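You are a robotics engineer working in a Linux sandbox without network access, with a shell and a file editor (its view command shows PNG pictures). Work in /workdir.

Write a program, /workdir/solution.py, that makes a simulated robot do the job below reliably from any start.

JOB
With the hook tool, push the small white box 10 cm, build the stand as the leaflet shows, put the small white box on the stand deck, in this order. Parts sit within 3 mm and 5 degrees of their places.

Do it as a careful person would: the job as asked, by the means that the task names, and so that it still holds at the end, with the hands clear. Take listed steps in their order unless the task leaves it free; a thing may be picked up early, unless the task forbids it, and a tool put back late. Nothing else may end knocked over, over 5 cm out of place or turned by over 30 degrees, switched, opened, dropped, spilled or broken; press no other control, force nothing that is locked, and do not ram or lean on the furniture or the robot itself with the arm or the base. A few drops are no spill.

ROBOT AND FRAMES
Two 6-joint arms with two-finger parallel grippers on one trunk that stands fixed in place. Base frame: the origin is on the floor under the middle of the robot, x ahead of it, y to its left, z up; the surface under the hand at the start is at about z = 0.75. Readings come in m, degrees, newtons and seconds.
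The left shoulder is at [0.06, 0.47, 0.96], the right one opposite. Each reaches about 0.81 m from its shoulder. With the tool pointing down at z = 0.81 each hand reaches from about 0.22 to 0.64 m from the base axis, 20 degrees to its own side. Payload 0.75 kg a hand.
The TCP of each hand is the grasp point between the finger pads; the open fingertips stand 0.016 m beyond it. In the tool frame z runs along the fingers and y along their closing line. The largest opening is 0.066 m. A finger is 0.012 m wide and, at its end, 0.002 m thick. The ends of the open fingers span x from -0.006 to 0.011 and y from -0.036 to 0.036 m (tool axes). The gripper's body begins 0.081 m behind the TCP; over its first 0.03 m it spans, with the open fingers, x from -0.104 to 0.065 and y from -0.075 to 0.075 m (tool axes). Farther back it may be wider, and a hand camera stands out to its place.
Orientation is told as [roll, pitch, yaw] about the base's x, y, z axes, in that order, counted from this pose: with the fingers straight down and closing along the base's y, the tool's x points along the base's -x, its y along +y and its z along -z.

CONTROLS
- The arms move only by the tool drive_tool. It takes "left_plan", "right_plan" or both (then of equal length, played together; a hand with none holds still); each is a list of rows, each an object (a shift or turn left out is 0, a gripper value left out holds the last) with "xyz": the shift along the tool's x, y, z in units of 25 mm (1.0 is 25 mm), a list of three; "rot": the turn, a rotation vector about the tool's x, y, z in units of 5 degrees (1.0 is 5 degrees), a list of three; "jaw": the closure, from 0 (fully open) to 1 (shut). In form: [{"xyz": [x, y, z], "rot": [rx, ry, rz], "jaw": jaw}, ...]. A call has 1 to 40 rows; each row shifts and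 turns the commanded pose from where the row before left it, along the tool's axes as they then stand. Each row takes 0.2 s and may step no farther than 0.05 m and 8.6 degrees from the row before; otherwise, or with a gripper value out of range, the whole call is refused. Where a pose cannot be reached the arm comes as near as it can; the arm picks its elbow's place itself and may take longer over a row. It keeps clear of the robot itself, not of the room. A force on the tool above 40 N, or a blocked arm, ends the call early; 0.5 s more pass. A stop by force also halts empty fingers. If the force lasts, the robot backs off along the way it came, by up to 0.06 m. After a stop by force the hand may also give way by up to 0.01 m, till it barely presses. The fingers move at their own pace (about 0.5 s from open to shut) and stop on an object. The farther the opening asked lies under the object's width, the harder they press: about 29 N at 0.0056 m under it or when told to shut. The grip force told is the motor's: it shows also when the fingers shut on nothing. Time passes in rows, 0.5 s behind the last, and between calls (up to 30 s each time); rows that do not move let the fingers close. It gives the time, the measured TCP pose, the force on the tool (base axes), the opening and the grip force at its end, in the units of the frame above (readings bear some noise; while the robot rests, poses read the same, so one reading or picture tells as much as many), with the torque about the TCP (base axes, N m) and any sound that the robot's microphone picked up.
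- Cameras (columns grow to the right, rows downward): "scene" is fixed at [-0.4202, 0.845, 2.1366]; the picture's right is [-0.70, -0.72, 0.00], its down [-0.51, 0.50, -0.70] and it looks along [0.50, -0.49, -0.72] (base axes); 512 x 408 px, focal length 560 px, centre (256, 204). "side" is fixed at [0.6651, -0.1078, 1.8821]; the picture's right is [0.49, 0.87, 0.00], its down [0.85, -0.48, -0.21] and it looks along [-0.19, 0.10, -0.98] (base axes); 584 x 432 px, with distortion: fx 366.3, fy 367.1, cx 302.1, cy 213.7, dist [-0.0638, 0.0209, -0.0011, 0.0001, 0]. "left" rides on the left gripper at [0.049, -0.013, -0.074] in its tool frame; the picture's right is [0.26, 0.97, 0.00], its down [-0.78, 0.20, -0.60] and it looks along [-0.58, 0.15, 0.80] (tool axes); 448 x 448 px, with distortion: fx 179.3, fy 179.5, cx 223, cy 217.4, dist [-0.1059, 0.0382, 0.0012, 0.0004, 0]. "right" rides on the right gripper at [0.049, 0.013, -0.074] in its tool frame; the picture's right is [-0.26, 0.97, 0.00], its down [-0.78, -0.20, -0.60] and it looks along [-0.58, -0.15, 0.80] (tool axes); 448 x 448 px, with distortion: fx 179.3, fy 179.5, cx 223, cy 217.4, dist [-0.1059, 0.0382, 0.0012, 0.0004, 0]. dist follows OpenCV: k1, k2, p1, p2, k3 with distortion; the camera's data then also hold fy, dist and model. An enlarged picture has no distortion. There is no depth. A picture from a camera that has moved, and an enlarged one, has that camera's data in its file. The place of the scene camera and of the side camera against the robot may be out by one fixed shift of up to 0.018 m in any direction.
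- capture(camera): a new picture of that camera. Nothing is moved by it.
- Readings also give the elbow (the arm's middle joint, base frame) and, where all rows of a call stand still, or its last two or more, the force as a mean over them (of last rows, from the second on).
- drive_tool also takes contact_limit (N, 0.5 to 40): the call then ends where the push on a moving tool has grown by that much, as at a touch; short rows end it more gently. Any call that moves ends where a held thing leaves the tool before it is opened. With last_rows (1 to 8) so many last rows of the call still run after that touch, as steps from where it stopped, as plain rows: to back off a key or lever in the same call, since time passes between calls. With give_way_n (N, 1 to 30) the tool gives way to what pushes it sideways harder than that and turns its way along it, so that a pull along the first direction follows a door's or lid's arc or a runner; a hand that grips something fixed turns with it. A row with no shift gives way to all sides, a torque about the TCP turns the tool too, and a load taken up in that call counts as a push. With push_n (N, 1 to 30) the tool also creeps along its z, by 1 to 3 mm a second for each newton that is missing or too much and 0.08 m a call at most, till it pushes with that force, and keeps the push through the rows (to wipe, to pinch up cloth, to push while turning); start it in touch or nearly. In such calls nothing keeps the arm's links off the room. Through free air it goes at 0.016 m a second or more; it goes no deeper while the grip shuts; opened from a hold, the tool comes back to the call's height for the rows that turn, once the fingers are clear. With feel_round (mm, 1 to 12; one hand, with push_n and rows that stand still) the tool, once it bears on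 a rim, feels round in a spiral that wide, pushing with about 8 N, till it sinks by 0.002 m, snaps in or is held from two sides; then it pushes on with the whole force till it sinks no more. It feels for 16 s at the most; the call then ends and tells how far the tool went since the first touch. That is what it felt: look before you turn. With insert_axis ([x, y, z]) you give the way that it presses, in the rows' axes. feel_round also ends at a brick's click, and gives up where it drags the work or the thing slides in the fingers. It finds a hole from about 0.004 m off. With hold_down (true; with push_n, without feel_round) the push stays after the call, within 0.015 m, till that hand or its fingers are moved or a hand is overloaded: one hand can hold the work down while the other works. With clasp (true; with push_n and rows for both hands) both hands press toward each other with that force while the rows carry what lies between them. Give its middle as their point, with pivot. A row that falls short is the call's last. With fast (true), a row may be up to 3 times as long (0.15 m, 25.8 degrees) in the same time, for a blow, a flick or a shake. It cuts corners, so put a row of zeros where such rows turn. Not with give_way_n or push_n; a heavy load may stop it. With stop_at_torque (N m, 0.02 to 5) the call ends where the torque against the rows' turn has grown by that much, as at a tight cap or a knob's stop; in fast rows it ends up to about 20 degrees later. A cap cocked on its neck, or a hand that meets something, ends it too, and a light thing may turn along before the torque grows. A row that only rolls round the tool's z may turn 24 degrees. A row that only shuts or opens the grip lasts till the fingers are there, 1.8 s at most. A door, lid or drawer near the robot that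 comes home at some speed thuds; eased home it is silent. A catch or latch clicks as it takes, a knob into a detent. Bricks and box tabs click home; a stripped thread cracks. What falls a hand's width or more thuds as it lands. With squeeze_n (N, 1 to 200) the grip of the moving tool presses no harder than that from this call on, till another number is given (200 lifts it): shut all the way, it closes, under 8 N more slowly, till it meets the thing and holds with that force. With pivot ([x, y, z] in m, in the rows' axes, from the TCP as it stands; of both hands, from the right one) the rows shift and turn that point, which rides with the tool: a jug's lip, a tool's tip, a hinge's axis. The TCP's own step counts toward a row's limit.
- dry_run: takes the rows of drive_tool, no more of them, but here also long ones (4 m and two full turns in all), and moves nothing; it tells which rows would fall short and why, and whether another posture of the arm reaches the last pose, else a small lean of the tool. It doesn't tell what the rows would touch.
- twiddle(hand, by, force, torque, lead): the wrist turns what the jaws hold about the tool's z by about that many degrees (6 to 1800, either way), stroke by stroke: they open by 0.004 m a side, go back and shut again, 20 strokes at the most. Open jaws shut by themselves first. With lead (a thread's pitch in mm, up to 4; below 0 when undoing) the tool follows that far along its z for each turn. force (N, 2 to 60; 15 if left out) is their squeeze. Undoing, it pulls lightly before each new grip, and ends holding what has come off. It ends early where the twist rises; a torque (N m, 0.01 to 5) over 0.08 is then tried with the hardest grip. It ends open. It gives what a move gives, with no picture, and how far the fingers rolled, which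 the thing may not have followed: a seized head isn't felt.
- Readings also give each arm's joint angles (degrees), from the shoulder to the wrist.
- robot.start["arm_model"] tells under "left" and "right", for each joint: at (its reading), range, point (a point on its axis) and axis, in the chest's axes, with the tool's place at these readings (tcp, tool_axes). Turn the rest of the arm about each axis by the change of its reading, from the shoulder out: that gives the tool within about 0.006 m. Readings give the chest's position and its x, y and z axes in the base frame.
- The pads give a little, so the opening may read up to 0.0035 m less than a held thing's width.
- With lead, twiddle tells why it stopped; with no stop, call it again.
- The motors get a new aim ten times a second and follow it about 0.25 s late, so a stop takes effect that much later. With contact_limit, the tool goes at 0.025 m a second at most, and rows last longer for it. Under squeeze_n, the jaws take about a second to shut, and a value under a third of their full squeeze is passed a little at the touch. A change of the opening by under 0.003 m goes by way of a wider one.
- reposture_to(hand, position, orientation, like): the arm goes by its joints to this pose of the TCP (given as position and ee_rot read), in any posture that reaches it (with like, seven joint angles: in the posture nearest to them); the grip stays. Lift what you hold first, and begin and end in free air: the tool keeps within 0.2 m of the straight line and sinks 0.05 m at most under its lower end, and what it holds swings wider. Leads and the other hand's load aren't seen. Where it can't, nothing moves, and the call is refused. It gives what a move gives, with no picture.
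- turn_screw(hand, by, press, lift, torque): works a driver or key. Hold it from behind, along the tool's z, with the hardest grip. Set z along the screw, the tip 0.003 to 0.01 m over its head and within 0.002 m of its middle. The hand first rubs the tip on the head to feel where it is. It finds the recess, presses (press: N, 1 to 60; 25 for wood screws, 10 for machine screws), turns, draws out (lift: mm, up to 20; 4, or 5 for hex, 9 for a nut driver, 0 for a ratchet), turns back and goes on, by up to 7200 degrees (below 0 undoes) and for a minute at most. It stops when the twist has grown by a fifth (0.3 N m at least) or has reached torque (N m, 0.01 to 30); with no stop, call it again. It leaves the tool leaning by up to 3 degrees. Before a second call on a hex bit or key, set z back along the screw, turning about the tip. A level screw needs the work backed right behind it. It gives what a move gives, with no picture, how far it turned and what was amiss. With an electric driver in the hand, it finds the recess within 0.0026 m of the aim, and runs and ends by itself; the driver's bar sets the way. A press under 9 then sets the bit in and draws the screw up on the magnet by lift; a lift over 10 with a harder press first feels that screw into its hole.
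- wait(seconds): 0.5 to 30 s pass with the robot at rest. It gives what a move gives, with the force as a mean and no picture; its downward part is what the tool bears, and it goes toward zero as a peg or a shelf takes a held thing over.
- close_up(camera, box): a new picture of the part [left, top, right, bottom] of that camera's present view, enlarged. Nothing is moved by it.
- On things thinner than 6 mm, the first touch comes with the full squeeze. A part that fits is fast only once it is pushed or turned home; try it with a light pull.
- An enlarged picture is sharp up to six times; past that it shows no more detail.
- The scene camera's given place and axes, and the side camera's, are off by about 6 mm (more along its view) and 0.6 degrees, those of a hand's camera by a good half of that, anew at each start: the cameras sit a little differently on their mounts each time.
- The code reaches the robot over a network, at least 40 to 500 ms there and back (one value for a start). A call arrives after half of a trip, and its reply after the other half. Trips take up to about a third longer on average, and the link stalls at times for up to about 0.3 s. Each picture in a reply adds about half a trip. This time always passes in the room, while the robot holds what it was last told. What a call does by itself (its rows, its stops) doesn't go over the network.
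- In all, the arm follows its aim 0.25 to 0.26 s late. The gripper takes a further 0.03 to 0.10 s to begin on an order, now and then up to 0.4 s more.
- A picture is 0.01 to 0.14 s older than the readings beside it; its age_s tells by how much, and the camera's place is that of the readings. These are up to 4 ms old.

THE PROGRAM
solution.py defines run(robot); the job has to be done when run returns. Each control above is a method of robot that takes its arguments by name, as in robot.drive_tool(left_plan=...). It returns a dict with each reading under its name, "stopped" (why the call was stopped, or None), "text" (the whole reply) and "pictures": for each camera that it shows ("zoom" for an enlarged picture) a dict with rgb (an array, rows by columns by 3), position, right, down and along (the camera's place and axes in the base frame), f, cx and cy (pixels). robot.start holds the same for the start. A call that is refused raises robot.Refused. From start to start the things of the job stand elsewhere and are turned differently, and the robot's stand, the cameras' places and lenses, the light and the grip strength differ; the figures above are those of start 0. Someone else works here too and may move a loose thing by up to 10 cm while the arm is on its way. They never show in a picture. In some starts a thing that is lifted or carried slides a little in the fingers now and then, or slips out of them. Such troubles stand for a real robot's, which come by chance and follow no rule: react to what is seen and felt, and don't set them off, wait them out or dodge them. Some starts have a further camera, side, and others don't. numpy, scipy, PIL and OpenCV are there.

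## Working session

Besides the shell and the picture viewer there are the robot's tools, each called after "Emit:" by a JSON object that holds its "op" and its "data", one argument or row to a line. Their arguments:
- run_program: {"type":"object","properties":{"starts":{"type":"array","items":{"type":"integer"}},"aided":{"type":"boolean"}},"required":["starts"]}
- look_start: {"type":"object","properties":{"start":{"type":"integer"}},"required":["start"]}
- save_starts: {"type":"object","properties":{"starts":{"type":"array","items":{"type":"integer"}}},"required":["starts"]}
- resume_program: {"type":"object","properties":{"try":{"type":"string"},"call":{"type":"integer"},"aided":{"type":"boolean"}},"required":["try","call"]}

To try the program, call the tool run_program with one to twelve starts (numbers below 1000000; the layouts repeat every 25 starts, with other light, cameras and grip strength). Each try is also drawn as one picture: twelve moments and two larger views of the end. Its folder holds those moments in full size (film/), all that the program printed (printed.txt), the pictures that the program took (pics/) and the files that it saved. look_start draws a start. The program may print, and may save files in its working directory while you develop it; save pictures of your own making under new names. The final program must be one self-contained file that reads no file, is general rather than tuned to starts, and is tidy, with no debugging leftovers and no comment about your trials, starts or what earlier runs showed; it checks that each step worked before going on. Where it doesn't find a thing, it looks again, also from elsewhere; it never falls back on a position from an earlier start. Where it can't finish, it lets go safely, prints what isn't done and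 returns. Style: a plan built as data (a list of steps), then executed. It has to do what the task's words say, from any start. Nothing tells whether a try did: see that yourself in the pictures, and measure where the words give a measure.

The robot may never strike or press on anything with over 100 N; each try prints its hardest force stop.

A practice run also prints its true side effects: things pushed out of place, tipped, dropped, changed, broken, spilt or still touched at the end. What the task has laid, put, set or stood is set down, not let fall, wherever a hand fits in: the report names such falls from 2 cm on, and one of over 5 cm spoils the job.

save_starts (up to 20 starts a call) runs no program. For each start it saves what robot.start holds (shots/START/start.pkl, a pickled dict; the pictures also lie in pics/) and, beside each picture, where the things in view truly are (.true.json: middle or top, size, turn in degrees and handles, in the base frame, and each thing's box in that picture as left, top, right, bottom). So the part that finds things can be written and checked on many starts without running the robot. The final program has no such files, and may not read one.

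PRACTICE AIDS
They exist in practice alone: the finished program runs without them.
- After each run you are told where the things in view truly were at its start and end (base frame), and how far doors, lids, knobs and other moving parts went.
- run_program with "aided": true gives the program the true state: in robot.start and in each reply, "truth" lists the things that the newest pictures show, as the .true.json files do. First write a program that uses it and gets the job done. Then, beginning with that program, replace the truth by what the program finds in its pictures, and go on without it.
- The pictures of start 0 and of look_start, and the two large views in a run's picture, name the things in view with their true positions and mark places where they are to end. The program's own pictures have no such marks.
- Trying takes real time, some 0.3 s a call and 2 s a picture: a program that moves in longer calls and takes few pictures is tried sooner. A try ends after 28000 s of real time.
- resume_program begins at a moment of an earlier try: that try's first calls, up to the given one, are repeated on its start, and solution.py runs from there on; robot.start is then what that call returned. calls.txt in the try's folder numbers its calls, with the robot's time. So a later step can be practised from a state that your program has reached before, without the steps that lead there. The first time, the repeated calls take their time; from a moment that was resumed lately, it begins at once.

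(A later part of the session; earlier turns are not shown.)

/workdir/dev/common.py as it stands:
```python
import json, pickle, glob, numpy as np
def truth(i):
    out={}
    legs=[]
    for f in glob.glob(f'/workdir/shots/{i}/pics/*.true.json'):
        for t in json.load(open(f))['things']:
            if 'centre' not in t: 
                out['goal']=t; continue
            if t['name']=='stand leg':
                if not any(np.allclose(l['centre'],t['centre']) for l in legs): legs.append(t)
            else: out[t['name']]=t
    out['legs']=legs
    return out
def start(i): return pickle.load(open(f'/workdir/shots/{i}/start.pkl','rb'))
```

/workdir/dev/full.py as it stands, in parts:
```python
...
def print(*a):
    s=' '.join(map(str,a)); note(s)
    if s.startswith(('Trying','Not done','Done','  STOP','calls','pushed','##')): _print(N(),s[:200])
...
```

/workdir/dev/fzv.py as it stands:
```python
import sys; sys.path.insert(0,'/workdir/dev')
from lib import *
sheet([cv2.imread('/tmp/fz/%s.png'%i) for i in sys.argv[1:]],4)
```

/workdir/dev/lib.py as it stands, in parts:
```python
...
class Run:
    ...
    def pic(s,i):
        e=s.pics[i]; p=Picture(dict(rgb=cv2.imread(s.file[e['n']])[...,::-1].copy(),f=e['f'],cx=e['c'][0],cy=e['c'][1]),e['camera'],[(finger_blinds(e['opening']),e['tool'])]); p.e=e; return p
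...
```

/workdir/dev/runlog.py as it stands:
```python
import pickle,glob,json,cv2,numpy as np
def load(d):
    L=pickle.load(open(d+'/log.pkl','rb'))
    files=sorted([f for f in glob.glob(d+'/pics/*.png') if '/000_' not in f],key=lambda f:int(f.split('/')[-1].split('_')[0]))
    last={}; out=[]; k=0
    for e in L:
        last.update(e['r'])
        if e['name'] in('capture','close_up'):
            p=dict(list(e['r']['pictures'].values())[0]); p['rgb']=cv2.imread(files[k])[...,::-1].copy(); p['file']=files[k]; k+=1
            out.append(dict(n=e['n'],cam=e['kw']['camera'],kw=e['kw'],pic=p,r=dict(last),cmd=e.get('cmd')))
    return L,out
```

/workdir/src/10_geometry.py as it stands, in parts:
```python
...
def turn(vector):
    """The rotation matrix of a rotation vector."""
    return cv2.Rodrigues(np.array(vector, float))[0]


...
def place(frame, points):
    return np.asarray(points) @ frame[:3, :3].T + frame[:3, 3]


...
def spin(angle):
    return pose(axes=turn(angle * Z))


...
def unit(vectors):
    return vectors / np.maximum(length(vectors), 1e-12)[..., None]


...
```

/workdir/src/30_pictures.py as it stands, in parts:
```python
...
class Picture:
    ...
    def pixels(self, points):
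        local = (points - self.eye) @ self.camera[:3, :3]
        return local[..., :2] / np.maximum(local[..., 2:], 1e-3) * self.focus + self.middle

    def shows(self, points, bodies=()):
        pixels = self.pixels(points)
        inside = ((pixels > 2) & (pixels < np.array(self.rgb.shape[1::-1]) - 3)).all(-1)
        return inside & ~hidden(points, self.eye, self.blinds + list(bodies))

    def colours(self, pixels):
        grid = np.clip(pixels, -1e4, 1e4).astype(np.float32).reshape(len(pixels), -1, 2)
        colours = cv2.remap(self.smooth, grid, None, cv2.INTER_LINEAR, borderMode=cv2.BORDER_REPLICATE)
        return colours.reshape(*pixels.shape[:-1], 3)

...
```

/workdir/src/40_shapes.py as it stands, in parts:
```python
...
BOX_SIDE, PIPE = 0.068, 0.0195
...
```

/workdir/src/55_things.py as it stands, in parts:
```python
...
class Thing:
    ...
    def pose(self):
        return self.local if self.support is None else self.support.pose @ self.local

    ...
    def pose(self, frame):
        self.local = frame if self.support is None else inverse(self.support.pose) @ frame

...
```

View /tmp/a.png

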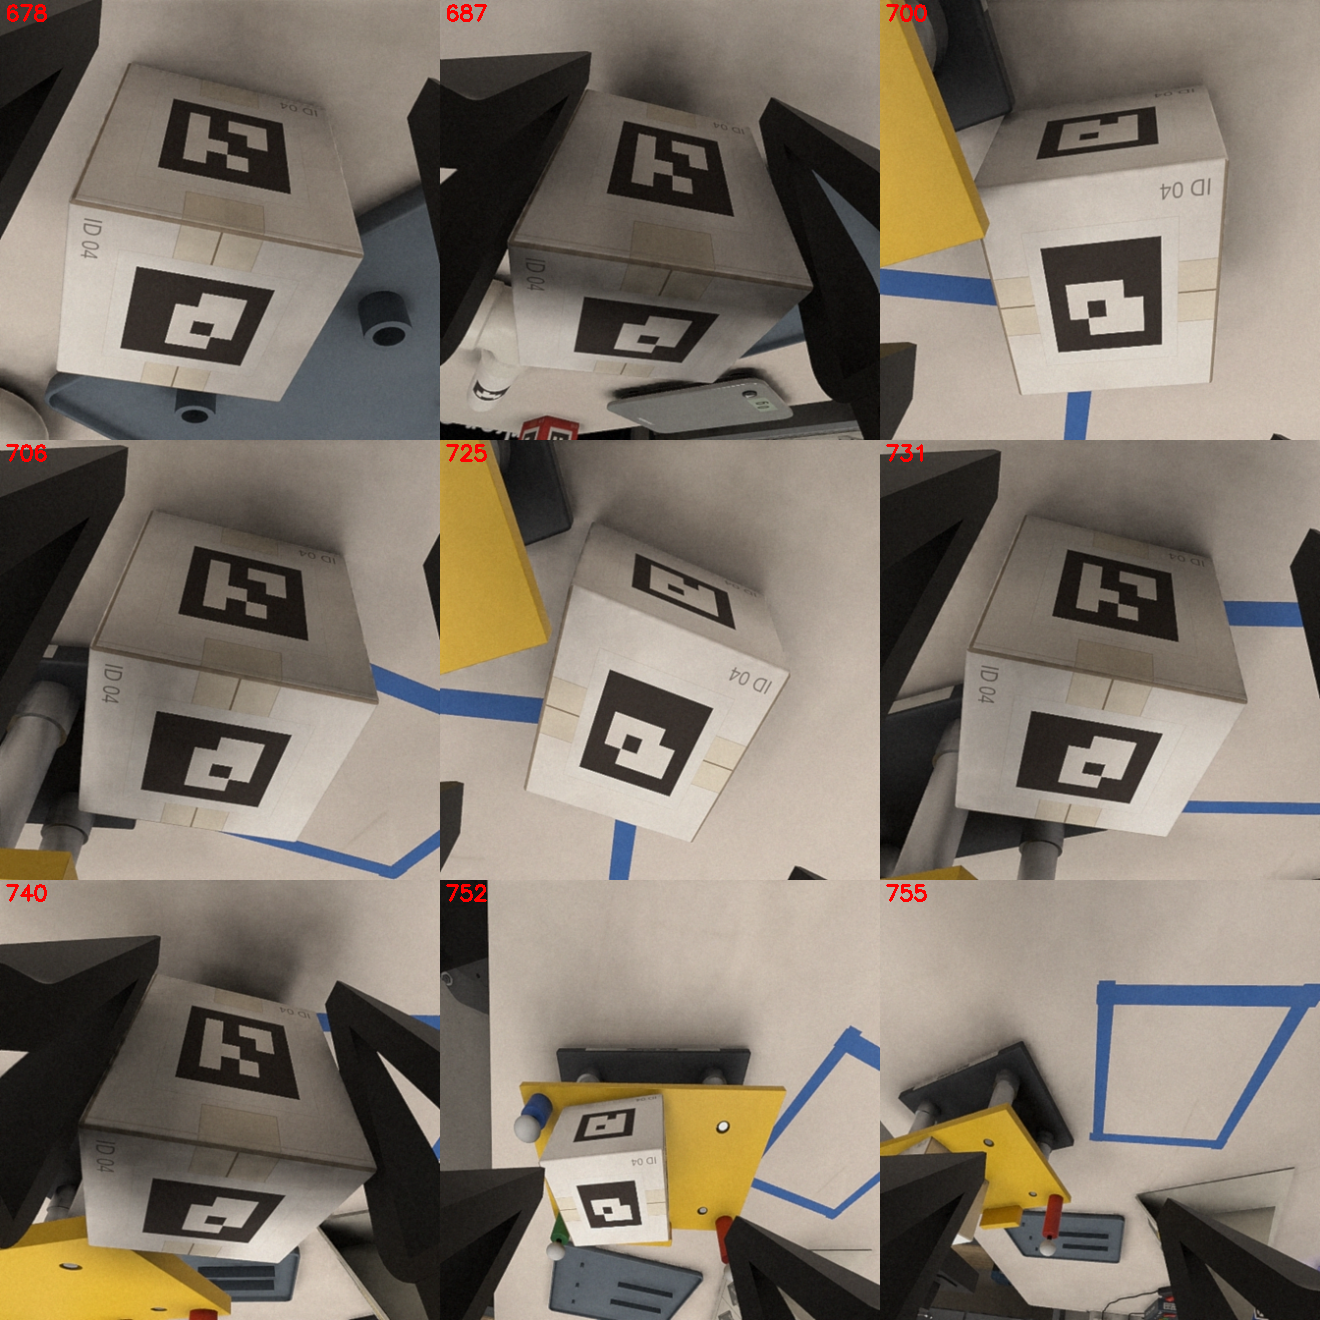

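```bash
cd /workdir
cat > /tmp/ar.py <<'E'
import cv2,glob,numpy as np
print(cv2.__version__)
fs=['runs/021_start103/pics/%d_zoom.png'%i for i in (678,700,725,752)]
for dn in ('DICT_4X4_50','DICT_4X4_1000','DICT_APRILTAG_16h5'):
  D=cv2.aruco.ArucoDetector(cv2.aruco.getPredefinedDictionary(getattr(cv2.aruco,dn)))
  for f in fs:
    c,i,_=D.detectMarkers(cv2.imread(f)); print(dn,f[-12:],None if i is None else [(int(k),np.round(q[0]).astype(int).tolist()) for k,q in zip(i.ravel(),c)])
E
python /tmp/ar.py; cat dev/lib.py; cat dev/fake.py; cat dev/xc.py | head -30
```

```text
4.12.0
DICT_4X4_50 678_zoom.png [(12, [[122, 354], [139, 271], [279, 295], [244, 372]])]
DICT_4X4_50 700_zoom.png [(12, [[163, 253], [286, 240], [286, 350], [181, 358]])]
DICT_4X4_50 725_zoom.png [(12, [[173, 233], [278, 273], [233, 362], [142, 332]])]
DICT_4X4_50 752_zoom.png [(12, [[139, 311], [198, 306], [205, 350], [154, 354]])]
DICT_4X4_1000 678_zoom.png [(12, [[122, 354], [139, 271], [279, 295], [244, 372]])]
DICT_4X4_1000 700_zoom.png [(12, [[163, 253], [286, 240], [286, 350], [181, 358]])]
DICT_4X4_1000 725_zoom.png [(12, [[173, 233], [278, 273], [233, 362], [142, 332]])]
DICT_4X4_1000 752_zoom.png [(12, [[139, 311], [198, 306], [205, 350], [154, 354]])]
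DICT_APRILTAG_16h5 678_zoom.png None
DICT_APRILTAG_16h5 700_zoom.png None
DICT_APRILTAG_16h5 725_zoom.png None
DICT_APRILTAG_16h5 752_zoom.png None
import sys,glob,pickle,time; sys.path.insert(0,'/workdir/dev')
for _f in sorted(glob.glob('/workdir/src/*.py')): exec(compile(open(_f).read(),_f,'exec'))
import runlog, explib
np.set_printoptions(linewidth=220,suppress=True,formatter={'float':lambda v:'%.2f'%v})
def stated(d): return pose(d['position'],Rotation.from_matrix(np.array([d['right'],d['down'],d['along']]).T).as_matrix())
def draw(pic,items,z=1.3,gamma=0.7,text=''):
    im=cv2.resize((255*(pic.rgb[...,::-1]/255.)**gamma).astype(np.uint8),None,fx=z,fy=z,interpolation=cv2.INTER_CUBIC)
    for k,(shape,T) in enumerate(items):
        try: px=vis(pic,shape,T)[1]
        except ValueError: continue
        for u in px: cv2.circle(im,tuple(np.clip(((u+.5)*z-.5)*16,-1e6,1e6).astype(int)),12,[(0,255,0),(255,0,255),(0,0,255),(255,255,0)][k%4],-1,cv2.LINE_AA,4)
    cv2.putText(im,text,(4,16),0,.5,(0,0,0),3); cv2.putText(im,text,(4,16),0,.5,(0,255,255),1)
    return im
def sheet(ims,cols=3,out='/tmp/a.png'):
    h=max(i.shape[0] for i in ims); w=max(i.shape[1] for i in ims)
    M=np.zeros((h*((len(ims)+cols-1)//cols),w*cols,3),np.uint8)
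    for k,i in enumerate(ims): M[k//cols*h:k//cols*h+i.shape[0],k%cols*w:k%cols*w+i.shape[1]]=i
    cv2.imwrite(out,M)
def dims(make,p0,items,doubt,rounds=(8,6,4,3,2.5,2.5),ps=0.004):
    """items: [pictures,pose,(extra arg)]"""
    from scipy.spatial import cKDTree
    p=np.array(p0,float); doubt=np.array(doubt,float)
    for width in rounds:
        A=np.eye(len(p))/ps**2; b=np.zeros(len(p)); qs=[]
        Hs=[]
        for it in items:
            Jp,Jx,R,W=[],[],[],[]
            for pic in it[0]:
                mk=lambda p:make(*p,*getattr(pic,'extra',()))
                T=it[1]; P,px,n,c=vis(pic,mk(p),T)
                if len(P)<10: continue
                q,w=pic.edges(px,n,c,width); eye=place(inverse(T),pic.eye)
                res=lambda P,T:((pic.pixels(place(T,P))-q)*n).sum(1)
                r=res(P,T); J=[]
                for k in range(len(p)):
                    d=p.copy(); d[k]+=1e-7; F=np.vstack([e for s in mk(d) for e in s.outline(eye)])[:,:3]; dd,idx=cKDTree(F).query(P)
                    J.append((res(F[idx],T)-r)/1e-7*(dd<1e-6))
                Jp.append(np.array(J).T); Jx.append(np.array([(res(P,T@twist(d*1e-6))-r)/1e-6 for d in np.eye(6)]).T); R.append(r); W.append(w/(1+(r/(width/2.5))**2)**2)
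            if not R: continue
            Jp,Jx,r,w=np.vstack(Jp),np.vstack(Jx),np.concatenate(R),np.concatenate(W); qs.append(np.mean((abs(r)<1.2)&(w>.1)))
            Hx=np.linalg.inv(Jx.T@(Jx*w[:,None])+np.diag(1/doubt**2)); C=Jp.T@(Jx*w[:,None]); g=Jx.T@(w*r)
            if len(it)>2: g=g+untwist(inverse(it[2])@it[1])/doubt**2
            A+=Jp.T@(Jp*w[:,None])-C@Hx@C.T; b+=Jp.T@(w*r)-C@Hx@g; Hs.append((it,Hx,C,g))
        dp=-np.linalg.solve(A,b); p=p+dp
        for it,Hx,C,g in Hs: it[1]=it[1]@twist(-Hx@(g+C.T@dp))
    print(p*1e3,'q',np.array(qs))
    return p
class Run:
    def __init__(s,d):
        s.d=d=glob.glob(f'/workdir/runs/{d}')[0] if not d.startswith('/') else d; s.name=d.split('/')[-1]; s.start=int(d.split('start')[-1])
        s.L=pickle.load(open(d+'/log.pkl','rb')); s.calls,s.pics,s.fits=s.L['calls'],s.L['pics'],s.L['fits']
        s.files=sorted([f for f in glob.glob(d+'/pics/*_zoom.png')],key=lambda f:int(f.split('/')[-1].split('_')[0]))
        zs=[k+1 for k,c in enumerate(s.calls) if c['name']=='close_up']; s.files=s.files[len(s.files)-len(zs):] if len(s.files)>len(zs) else s.files
        s.file=dict(zip(zs,s.files))
    def pic(s,i):
        e=s.pics[i]; p=Picture(dict(rgb=cv2.imread(s.file[e['n']])[...,::-1].copy(),f=e['f'],cx=e['c'][0],cy=e['c'][1]),e['camera'],[(finger_blinds(e['opening']),e['tool'])]); p.e=e; return p
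    def view(s,i,z=.8,gamma=.7):
        p=s.pic(i); last={}; i%=len(s.pics)
        for f in s.fits:
            if i in f['pics'] and f['name']!='?' and f['quality']>=last.get(f['name'],f)['quality']-.03: last[f['name']]=f
        return draw(p,[(shape_of(n),f['pose']) for n,f in last.items()],z,gamma,'%d c%d %s '%(i,p.e['n'],p.e['side'][0])+' '.join('%s %.2f'%(n[:5],f['quality']) for n,f in last.items()))
    def truth(s,name): return [t for t in s.L['start']['truth'] if t['name']==name and 'centre' in t]
def shape_of(n):
    n=n.split()[0]
    return post_shape(n) if n in PINS else globals().get(n.upper(),LEG)
def fake_arm(side):
    a=Arm.__new__(Arm); a.side=side; a.sign=1 if side=='left' else -1; a.shoulder=np.array([.06,.47*a.sign,.96]); a.offsets=np.zeros(6); return a
def reading(r,h): return pose(r[h+'_position'],explib.rpy(r[h+'_ee_rot']))
def jlog(r,h,lo,hi):
    a=fake_arm(h); prev=None; F=lambda v:' '.join('%5.2f'%x for x in v)
    for k,c in enumerate(r.calls):
        if h+'_position' not in c['r']: continue
        q=a.backward(reading(c['r'],h))/DEG; m=a.backward(c['arms'][h]['aim'])/DEG
        if lo<=k+1<=hi: print(k+1,'%2d'%len(c['kw'].get(h+'_plan',[])),'dq',F(np.clip(q-prev,-9,9)),'| lag',F(m-q),'| q',np.round(q).astype(int) if k+1==lo else '',c['r'][h+'_ft_force'])
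        prev=q
def plot(rows,out='/tmp/a.png',W=1500,H=150,xs=None):
    im=np.full((H*len(rows),W,3),255,np.uint8)
    for k,(name,series,lo,hi) in enumerate(rows):
        n=len(series[0]); fy=lambda v:(k*H+(hi-np.clip(v,lo,hi))/(hi-lo)*(H-1)); fx=lambda i:i*(W-1)/max(n-1,1)
        for i in range(0,n,10): cv2.line(im,(int(fx(i)),k*H),(int(fx(i)),k*H+H),(230,230,230)); k==0 and cv2.putText(im,str(i),(int(fx(i)),H-4),0,.35,(0,0,0))
        cv2.line(im,(0,int(fy(0))),(W,int(fy(0))),(200,200,200)); cv2.line(im,(0,k*H),(W,k*H),(0,0,0))
        for s,c in zip(series,[(200,0,0),(0,0,220),(0,150,0),(0,0,0)]):
            P=np.c_[fx(np.arange(n)),fy(np.array(s))].astype(np.int32); cv2.polylines(im,[P],False,c,1,cv2.LINE_AA); [cv2.circle(im,tuple(map(int,p)),2,c,-1) for p in P]
        cv2.putText(im,'%s [%g,%g]'%(name,lo,hi),(4,k*H+14),0,.45,(0,0,0))
    cv2.imwrite(out,im)

def vis(pic,shape,T):
    o=pic.outline(shape,T); m=pic.shows(place(T,o[0])); return [c[m] for c in o]
def tp(t,dz=None): return flat(*t['centre'][:2],t['yaw']*DEG,t['foot_top_z'][0] if dz is None else t['centre'][2]+dz)
"""Kinematic-only run of the job on true layouts."""
import sys; sys.path.insert(0,'/workdir/dev')
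import lib; from lib import *
from common import truth,start
import traceback
class Robot:
    class Refused(Exception): pass
    def __init__(s,i): s.start=start(i); s.rows=0
def setread(a,T):
    R=a.link.readings; R[a.side+'_position']=T[:3,3]; R[a.side+'_ee_rot']=Rotation.from_matrix(T[:3,:3]@DOWN).as_euler('xyz',True)
def drive(a,rows,**k):
    a.link.robot.rows+=len(rows); setread(a,a.aim)
    for r in rows:
        if 'jaw' in r: a.link.readings[a.side+'_grip_width']=a.grip.width if r['jaw']==1 else WIDEST*(1-r['jaw'])
Arm.drive=drive; Arm.lag=lambda a,j:0; Arm.strain=lambda *a:0; Arm.nudge=lambda a,g:(setattr(a,'aim',g),setread(a,g)); Arm.anchor=lambda a:1
Bench.sight=lambda *a:True
def ch(b,a): a.load.pose=a.tool@a.hold; return True
lib.see_hold=ch; lib.sits=lambda *a:True; Arm.press=lambda a,*k:setattr(a.link,'clicked',True); lib.print=lambda *a:0
def make(i):
    T=truth(i); b=Bench(Robot(i))
    b.base.pose=tp(T['stand base']); b.box.pose=tp(T['small white box']); b.hook.pose=tp(T['hook tool'],0)@pose((-.2085,-.0835,0)); b.deck.pose=tp(T['stand deck'],-.016)
    for l,t in zip(b.legs,T['legs']): l.pose=tp(t)
    for c,p in b.posts.items():
        t=T.get(c+' marker post',dict(centre=[.3,-.5+.05*len(c),.77],yaw=0,foot_top_z=[.75],tilt=0)); p.pose=tp(t)
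        if t['tilt']>60: p.pose=flat(*t['centre'][:2],float(__import__('os').environ.get('LY',50))*DEG,.758)@pose(axes=turn(90*DEG*Y))@pose(-p.centre)
    b.trays[0].pose=tp(T['leg tray']); b.trays[1].pose=tp(T['deck tray']) if 'deck tray' in T else flat(.38,-.36,-np.pi/2)
    h=b.hook.pose; b.leaflet.pose=tp(T['box stand leaflet'])@pose((0,-.094,0)) if 'box stand leaflet' in T else flat(.68,place(h,(.44,0,0))[1]-.26,-np.pi/2)
    for t in b.things: t.home=t.pose
    return b
def paint(im,b,things,col):
    P=lambda p:tuple(map(int,(190-p[1]*280,280-p[0]*280)))
    for t in things:
        for q in cover(t.shape,t.pose) if isinstance(t,Thing) else cover(*t): cv2.circle(im,P(q),max(1,int(q[3]*280)),col,-1)
def desc(a,g):
    return '%s%d'%(a.side[0],(list(a.load.grips)+list(a.load.knobs)).index(g))
if __name__=='__main__':
  for i in map(int,sys.argv[1:]):
    b=make(i); im=np.full((240,380,3),255,np.uint8); paint(im,b,b.things,(200,200,200)); out=[]; t0=time.time()
    def tk(b,a,t,g,tool,f=take): f(b,a,t,g,tool); out.append('%s:%s/%d'%(t.name[:4],desc(a,g),a.leeway(a.tool)/DEG))
    def rl(a,f=release): out[-1]+='>%d'%(a.leeway(a.tool)/DEG); f(a)
    def bs(b,h,f=best_stroke):
        r=f(b,h); o=b.box.pose[:3,3]
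        if len(h)==1 and b.holder(b.hook):
            s=r[1]; w=unit((s[3]-s[1])[:3,3]); paint(im,b,[(HOOK,s[1])],(255,180,120)); b.next=flat(*(o)[:2],bearing(w))
        return r
    def st(a,*k,f=Arm.settle if not hasattr(Arm,'_s') else Arm._s):
        Arm._s=f; f(a,*k)
        if getattr(b,"next",None) is not None: b.box.pose=b.next; b.next=None
    lib.take,lib.release,lib.best_stroke,Arm.settle=tk,rl,bs,st
    try:
        clear_hands(b); push_box(b); paint(im,b,[b.box],(0,0,255)); lay_hook(b); paint(im,b,[b.hook],(0,160,0)); draw_base(b); paint(im,b,[b.base],(0,0,0))
        paint(im,b,b.posts.values(),(255,0,255))
        for k in range(4): fit_leg(b,k)
        fit_deck(b)
        for c in PINS: fit_post(b,c)
        check_deck(b); put_box(b); return_hook(b); clear_hands(b)
    except Failed as e: out.append('FAILED %s @%s'%(e,[f.name for f in traceback.extract_tb(e.__traceback__)][1:]))
    print(i,'%.0fs rows %d'%(time.time()-t0,b.link.robot.rows),' '.join(out),flush=True); cv2.putText(im,str(i),(5,20),0,.6,(0,0,0)); cv2.imwrite('/tmp/f%02d.png'%i,im)

GRIP=np.array([.003,0,.008])
def tp(t,dz=None): return flat(*t['centre'][:2],t['yaw']*DEG,t['foot_top_z'][0] if dz is None else t['centre'][2]+dz)
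def setup(robot):
    b=Bench(robot)
    for a in b.arms: b.park(a); a.anchor()
    calibrate(b)
    b.W=b.base.pose@inverse(tp(TR['stand base']))
    if b.W[0,0]<0: b.base.pose=b.base.pose@flat(0,0,np.pi,0); b.W=b.base.pose@inverse(tp(TR['stand base']))
    b.legs=[Thing('leg',LEG,pose=tp(t)) for t in TR['legs']]
    b.deck=Thing('deck',DECK,pose=tp(TR['stand deck'],-.016),doubt=LOOSE); b.box=Thing('box',BOX,pose=tp(TR['small white box']))
    b.hook=Thing('hook',HOOK,pose=tp(TR['hook tool'],.001)@pose((-.2085,-.0835,0)),doubt=(.01,.01,.001,.02,.02,.1))
    b.posts={c:Thing(c+' post',post_shape(c),pose=tp(TR[c+' marker post'])) for c in PINS if c+' marker post' in TR}
    b.things+=b.legs+[b.deck,b.box,b.hook]+list(b.posts.values())
    return b
def look(b,a,t,reach=.2,off=30,r=.008):
    V=b.viewpoints(a,t.middle,reach); q=a.joints
    b.go(a,a.forward(min(V,key=lambda v:abs(angle_between(Z,place(a.forward(v),a.mount[:3,3])-t.middle)-off*DEG)+.15*length(v-q))))
    return refit(b,a,t,r)
def refit(b,a,t,r=.003,p=None):
    p=p or a.picture(surround(t.shape,t.pose,.012)); f=fit(t.shape,t.pose,t.doubt,[p],r); f=fit(t.shape,f.pose,t.doubt,[p],.002)
    print(N(),'look',t.name,'%.2f'%f.quality,(f.pose-t.pose)[:3,3]*1e3); t.pose=f.pose; return f
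def at(point,axes): return pose(point-axes@GRIP,axes)
def near(P):
    t=min([t for t in B[0].link.readings['truth'] if 'centre' in t],key=lambda t:length(t['centre']-P)); return '%s %s tilt %s %s'%(t['name'],t['centre'],t['tilt'],t['foot_top_z'])
def inhand(a,t,p=None):
    p=p or a.picture(surround(t.shape,a.tool@a.hold,.012)); f=fit(t.shape,a.tool@a.hold,(.002,.0005,.003,.02,.08,.02),[p],.003,about=a.tool@pose(GRIP))
    h=inverse(a.tool)@f.pose; print(N(),'inhand %.2f'%f.quality,untwist(pose(-GRIP)@h@inverse(a.hold)@pose(GRIP))*([1e3]*3+[1/DEG]*3),'w',a.opening); a.hold=h; return p
```

```bash
cd /workdir; cat > /tmp/ar.py <<'E'
import sys; sys.path.insert(0,'/workdir/dev')
from lib import *
from collections import Counter
D=cv2.aruco.getPredefinedDictionary(cv2.aruco.DICT_4X4_50)
def read(p,F):
    c=(np.arange(4)-1.5)*.034/6
    P=place(F,[(-r,-k,0) for r in c for k in c])
    if not p.shows(P).all(): return None
    g=p.colours(p.pixels(P)).mean(1); t=(g.min()+g.max())/2
    return D.identify((g>t).reshape(4,4).astype(np.uint8),1.0), round(abs(g-t).min()/np.ptp(g),1)
C=Counter()
for d in sorted(glob.glob('/workdir/runs/0[12]*')):
    if d[-12:].split('_')[0][-2:] not in('18','19','20','22'): continue
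    r=Run(d); best={}
    for f in r.fits:
        if f['name']=='box' and f['quality']>max(.62,best.get(f['pics'][0],f)['quality']-.02): best[f['pics'][0]]=f
    for i,f in best.items():
        p=r.pic(i); T=f['pose']
        for k,F in enumerate([T@pose(BOX_SIDE*Z)]+[T@spin(j*np.pi/2)@pose((-.034,0,.034),turn(-np.pi/2*Y)) for j in range(4)]):
            if unit(p.eye-F[:3,3])@F[:3,2]>.25:
                v=read(p,F)
                if v: C['top' if k==0 else 'side',v[0] if k else v[0][:2],v[1]>=.2,r.start==71]+=1
for k,v in sorted(C.items()): print(k,v)
E
python /tmp/ar.py
```

```text
('side', (False, -1, -154044098), np.False_, False) 6
('side', (False, -1, -154044098), np.True_, False) 303
('side', (False, -1, -154044098), np.True_, True) 15
('top', (False, -1), np.True_, True) 9
('top', (True, 12), np.False_, False) 34
('top', (True, 12), np.True_, False) 301
('top', (True, 12), np.True_, True) 7
```

```bash
cd /workdir; sed -i 's/    return D.identify((g>t).*/    m=(g>t).reshape(4,4).astype(np.uint8); return ("%04x"%int("".join(map(str,m.ravel())),2),(lambda r:r[1:] if r[0] else 0)(D.identify(m[:,::-1].copy(),1.0))), round(abs(g-t).min()\/np.ptp(g),1)/; s/,v\[1\]>=.2,r.start/,r.start/; s/sorted(C.items())/sorted(C.items(),key=str)/' /tmp/ar.py; python /tmp/ar.py
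```

```text
('side', ('5390', 0), False) 1
('side', ('539d', 0), False) 28
('side', ('539d', 0), True) 1
('side', ('5f15', 0), False) 20
('side', ('9787', 0), True) 5
('side', ('b7a8', (2, 1)), True) 1
('side', ('ce4b', (2, 0)), False) 22
('side', ('fdfb', 0), False) 237
('side', ('fdfb', 0), True) 8
('side', ('ffbf', 0), False) 1
('top', ('0eb7', 0), False) 24
('top', ('3356', 0), False) 1
('top', ('3756', 0), False) 100
('top', ('6ae4', 0), False) 1
('top', ('6aec', 0), False) 23
('top', ('ed60', 0), False) 1
('top', ('ed70', 0), False) 184
('top', ('ed70', 0), True) 7
('top', ('ef70', 0), False) 1
('top', ('f7df', 0), True) 9
```

```bash
cd /workdir; grep -n "## laid\|== press leg 3" runs/020_start51/notes.txt; awk '/## laid/{f=1} f' runs/020_start51/notes.txt | grep -v "seek\|settle" | cut -c1-170 | head -70
```

```text
140:386 ## laid leg [478.2 391.2 764.5] [-154.9 90.0 0.0] 0.004
163:456 == press leg 3 into the base (1101 s)
386 ## laid leg [478.2 391.2 764.5] [-154.9 90.0 0.0] 0.004
392 p90 sight l leg q0.43 s0.63 NO at [584.0 477.1 761.8] [179.8 87.6 107.5] d[1.2 1.0 -0.1] 
398 p92 sight l leg q0.25 s0.84 NO at [416.4 352.2 755.6] [-4.3 -4.3 -0.4] d[3.8 1.7 -2.9] 
401 p93 sight l leg q0.32 s0.75 NO at [591.1 506.7 759.3] [0.0 87.3 -89.3] d[-0.5 -0.8 -0.4] 
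407 p95 sight l leg q0.28 s0.78 NO at [379.9 207.3 755.6] [-0.6 1.1 0.0] d[-1.2 -0.9 -0.1] 
410 p96 sight l leg q0.51 s0.46 NO at [638.0 150.3 761.2] [-0.6 89.4 -74.7] d[0.5 -0.5 0.6] 
416 p98 sight l leg q0.24 s0.69 NO at [256.2 365.7 760.3] [4.0 88.6 28.3] d[1.0 2.9 2.2] 
425 p101 sight l leg q0.49 s0.23 NO at [745.5 527.8 763.7] [179.4 88.8 8.8] d[9.5 -6.2 0.7] 
436 p104 sight r leg q0.09 s0.58 NO at [387.1 -47.0 761.8] [-0.9 89.4 -46.7] d[0.8 -1.2 0.7] 
450 p108 sight l leg q0.47 s1.00 NO at [405.3 421.8 765.0] [-179.6 85.1 157.2] d[-6.2 -1.4 7.2] 
456 p110 sight l leg q0.62 s1.00 ok at [405.3 423.3 764.0] [180.0 88.8 154.6] d[-6.8 -1.2 1.0] err[-8.3 6.0 0.2] y64 t90
456 == press leg 3 into the base (1101 s)
459 p111 sight l leg q0.58 s1.00 ok at [405.7 422.9 763.9] [180.0 88.5 154.6] d[0.4 -0.4 -0.2] err[-7.9 5.6 -0.1] y64 t90
459 take leg l4 leeway 17
463 p112 sight l leg q0.55 s1.00 ok at [404.9 423.5 762.7] [176.0 89.8 150.7] d[-0.8 0.6 -1.2] err[-8.6 6.1 -0.4] y64 t90
468 took w16.6
470 p113 hold l leg q0.58 w16.6 [-0.4 0.1 4.5 1.5 -84.7 -1.4] err[-0.6 1.9 -14.2] y63 t90
473 p114 hold l leg q0.73 w16.6 [1.7 -0.5 1.9 -2.9 80.3 -1.3] err[11.6 3.7 -0.9] y-123 t96
474 p115 sight l base q0.91 s0.29 ok at [341.1 -18.5 749.2] [0.4 -0.1 3.5] d[0.1 0.6 -0.6] err[0.0 3.4 0.6] y-177 t0
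474 Trying to press leg 3 into the base: the left arm can't reach that far.
478 p116 hold l leg q0.61 w16.6 [-6.0 0.1 -3.4 0.8 3.4 -0.2] err[-1.7 2.5 -6.1] y8 t175
479 p117 sight l base q0.93 s0.27 ok at [342.2 -20.1 749.3] [0.3 -0.1 3.6] d[1.2 -1.6 0.2] err[1.2 1.8 0.8] y-177 t0
484 p118 sight l base q0.78 s0.37 ok at [340.8 -19.4 749.9] [0.2 -0.1 3.6] d[-1.5 0.8 0.6] err[-0.2 2.6 1.4] y-177 t0
485 p119 hold l leg q0.64 w16.6 [0.0 0.0 -0.1 -0.0 -0.4 -0.0] err[-1.2 3.4 -5.6] y9 t179
494 press 4 dz 0.4 clicked False
495 press 8 dz 0.6 clicked False
496 press 12 dz -2.3 clicked False
497 press 18 dz -40.7 clicked False
501 p120 sight l base q0.79 s0.35 ok at [342.0 -20.7 750.1] [0.1 -0.1 2.2] d[1.2 -1.4 0.2] err[-1.0 2.2 1.6] y-178 t0
502 p121 hold l leg q0.54 w16.3 [0.6 0.1 -8.5 -2.1 87.0 -2.3] err[-14.8 2.3 -0.1] y109 t87
503   TEXT 503 left hand out of reach, approached as far as the arm can: row 6 (row 6: the arm would meet the robot's body; short by 0.001 m and 7.0 degrees)
503 Trying to press leg 3 into the base: the left arm was stopped (out of reach).
504 Trying to press leg 3 into the base: the leg can't be brought to its place as it is held.
505 Trying to press leg 3 into the base: the leg can't be brought to its place as it is held.
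506 Trying to press leg 3 into the base: the leg can't be brought to its place as it is held.
507 Trying to press leg 3 into the base: the leg can't be brought to its place as it is held.
508 == let go (1226 s)
509 release leg at [342.0 -6.1 844.3] [-0.3 53.2 0.9] w16.3
514 Not done: press leg 3 into the base; press leg 4 into the base; put the deck on the legs; lay a post flat; press the red post on its pin; press the green post on its 
514 calls 514 pics 122 clock 1252.9 cpu 319
```

```bash
cd /workdir; python dev/fzv.py 114 134 140 143 153 170 180 197
```

```text
(no output)
```

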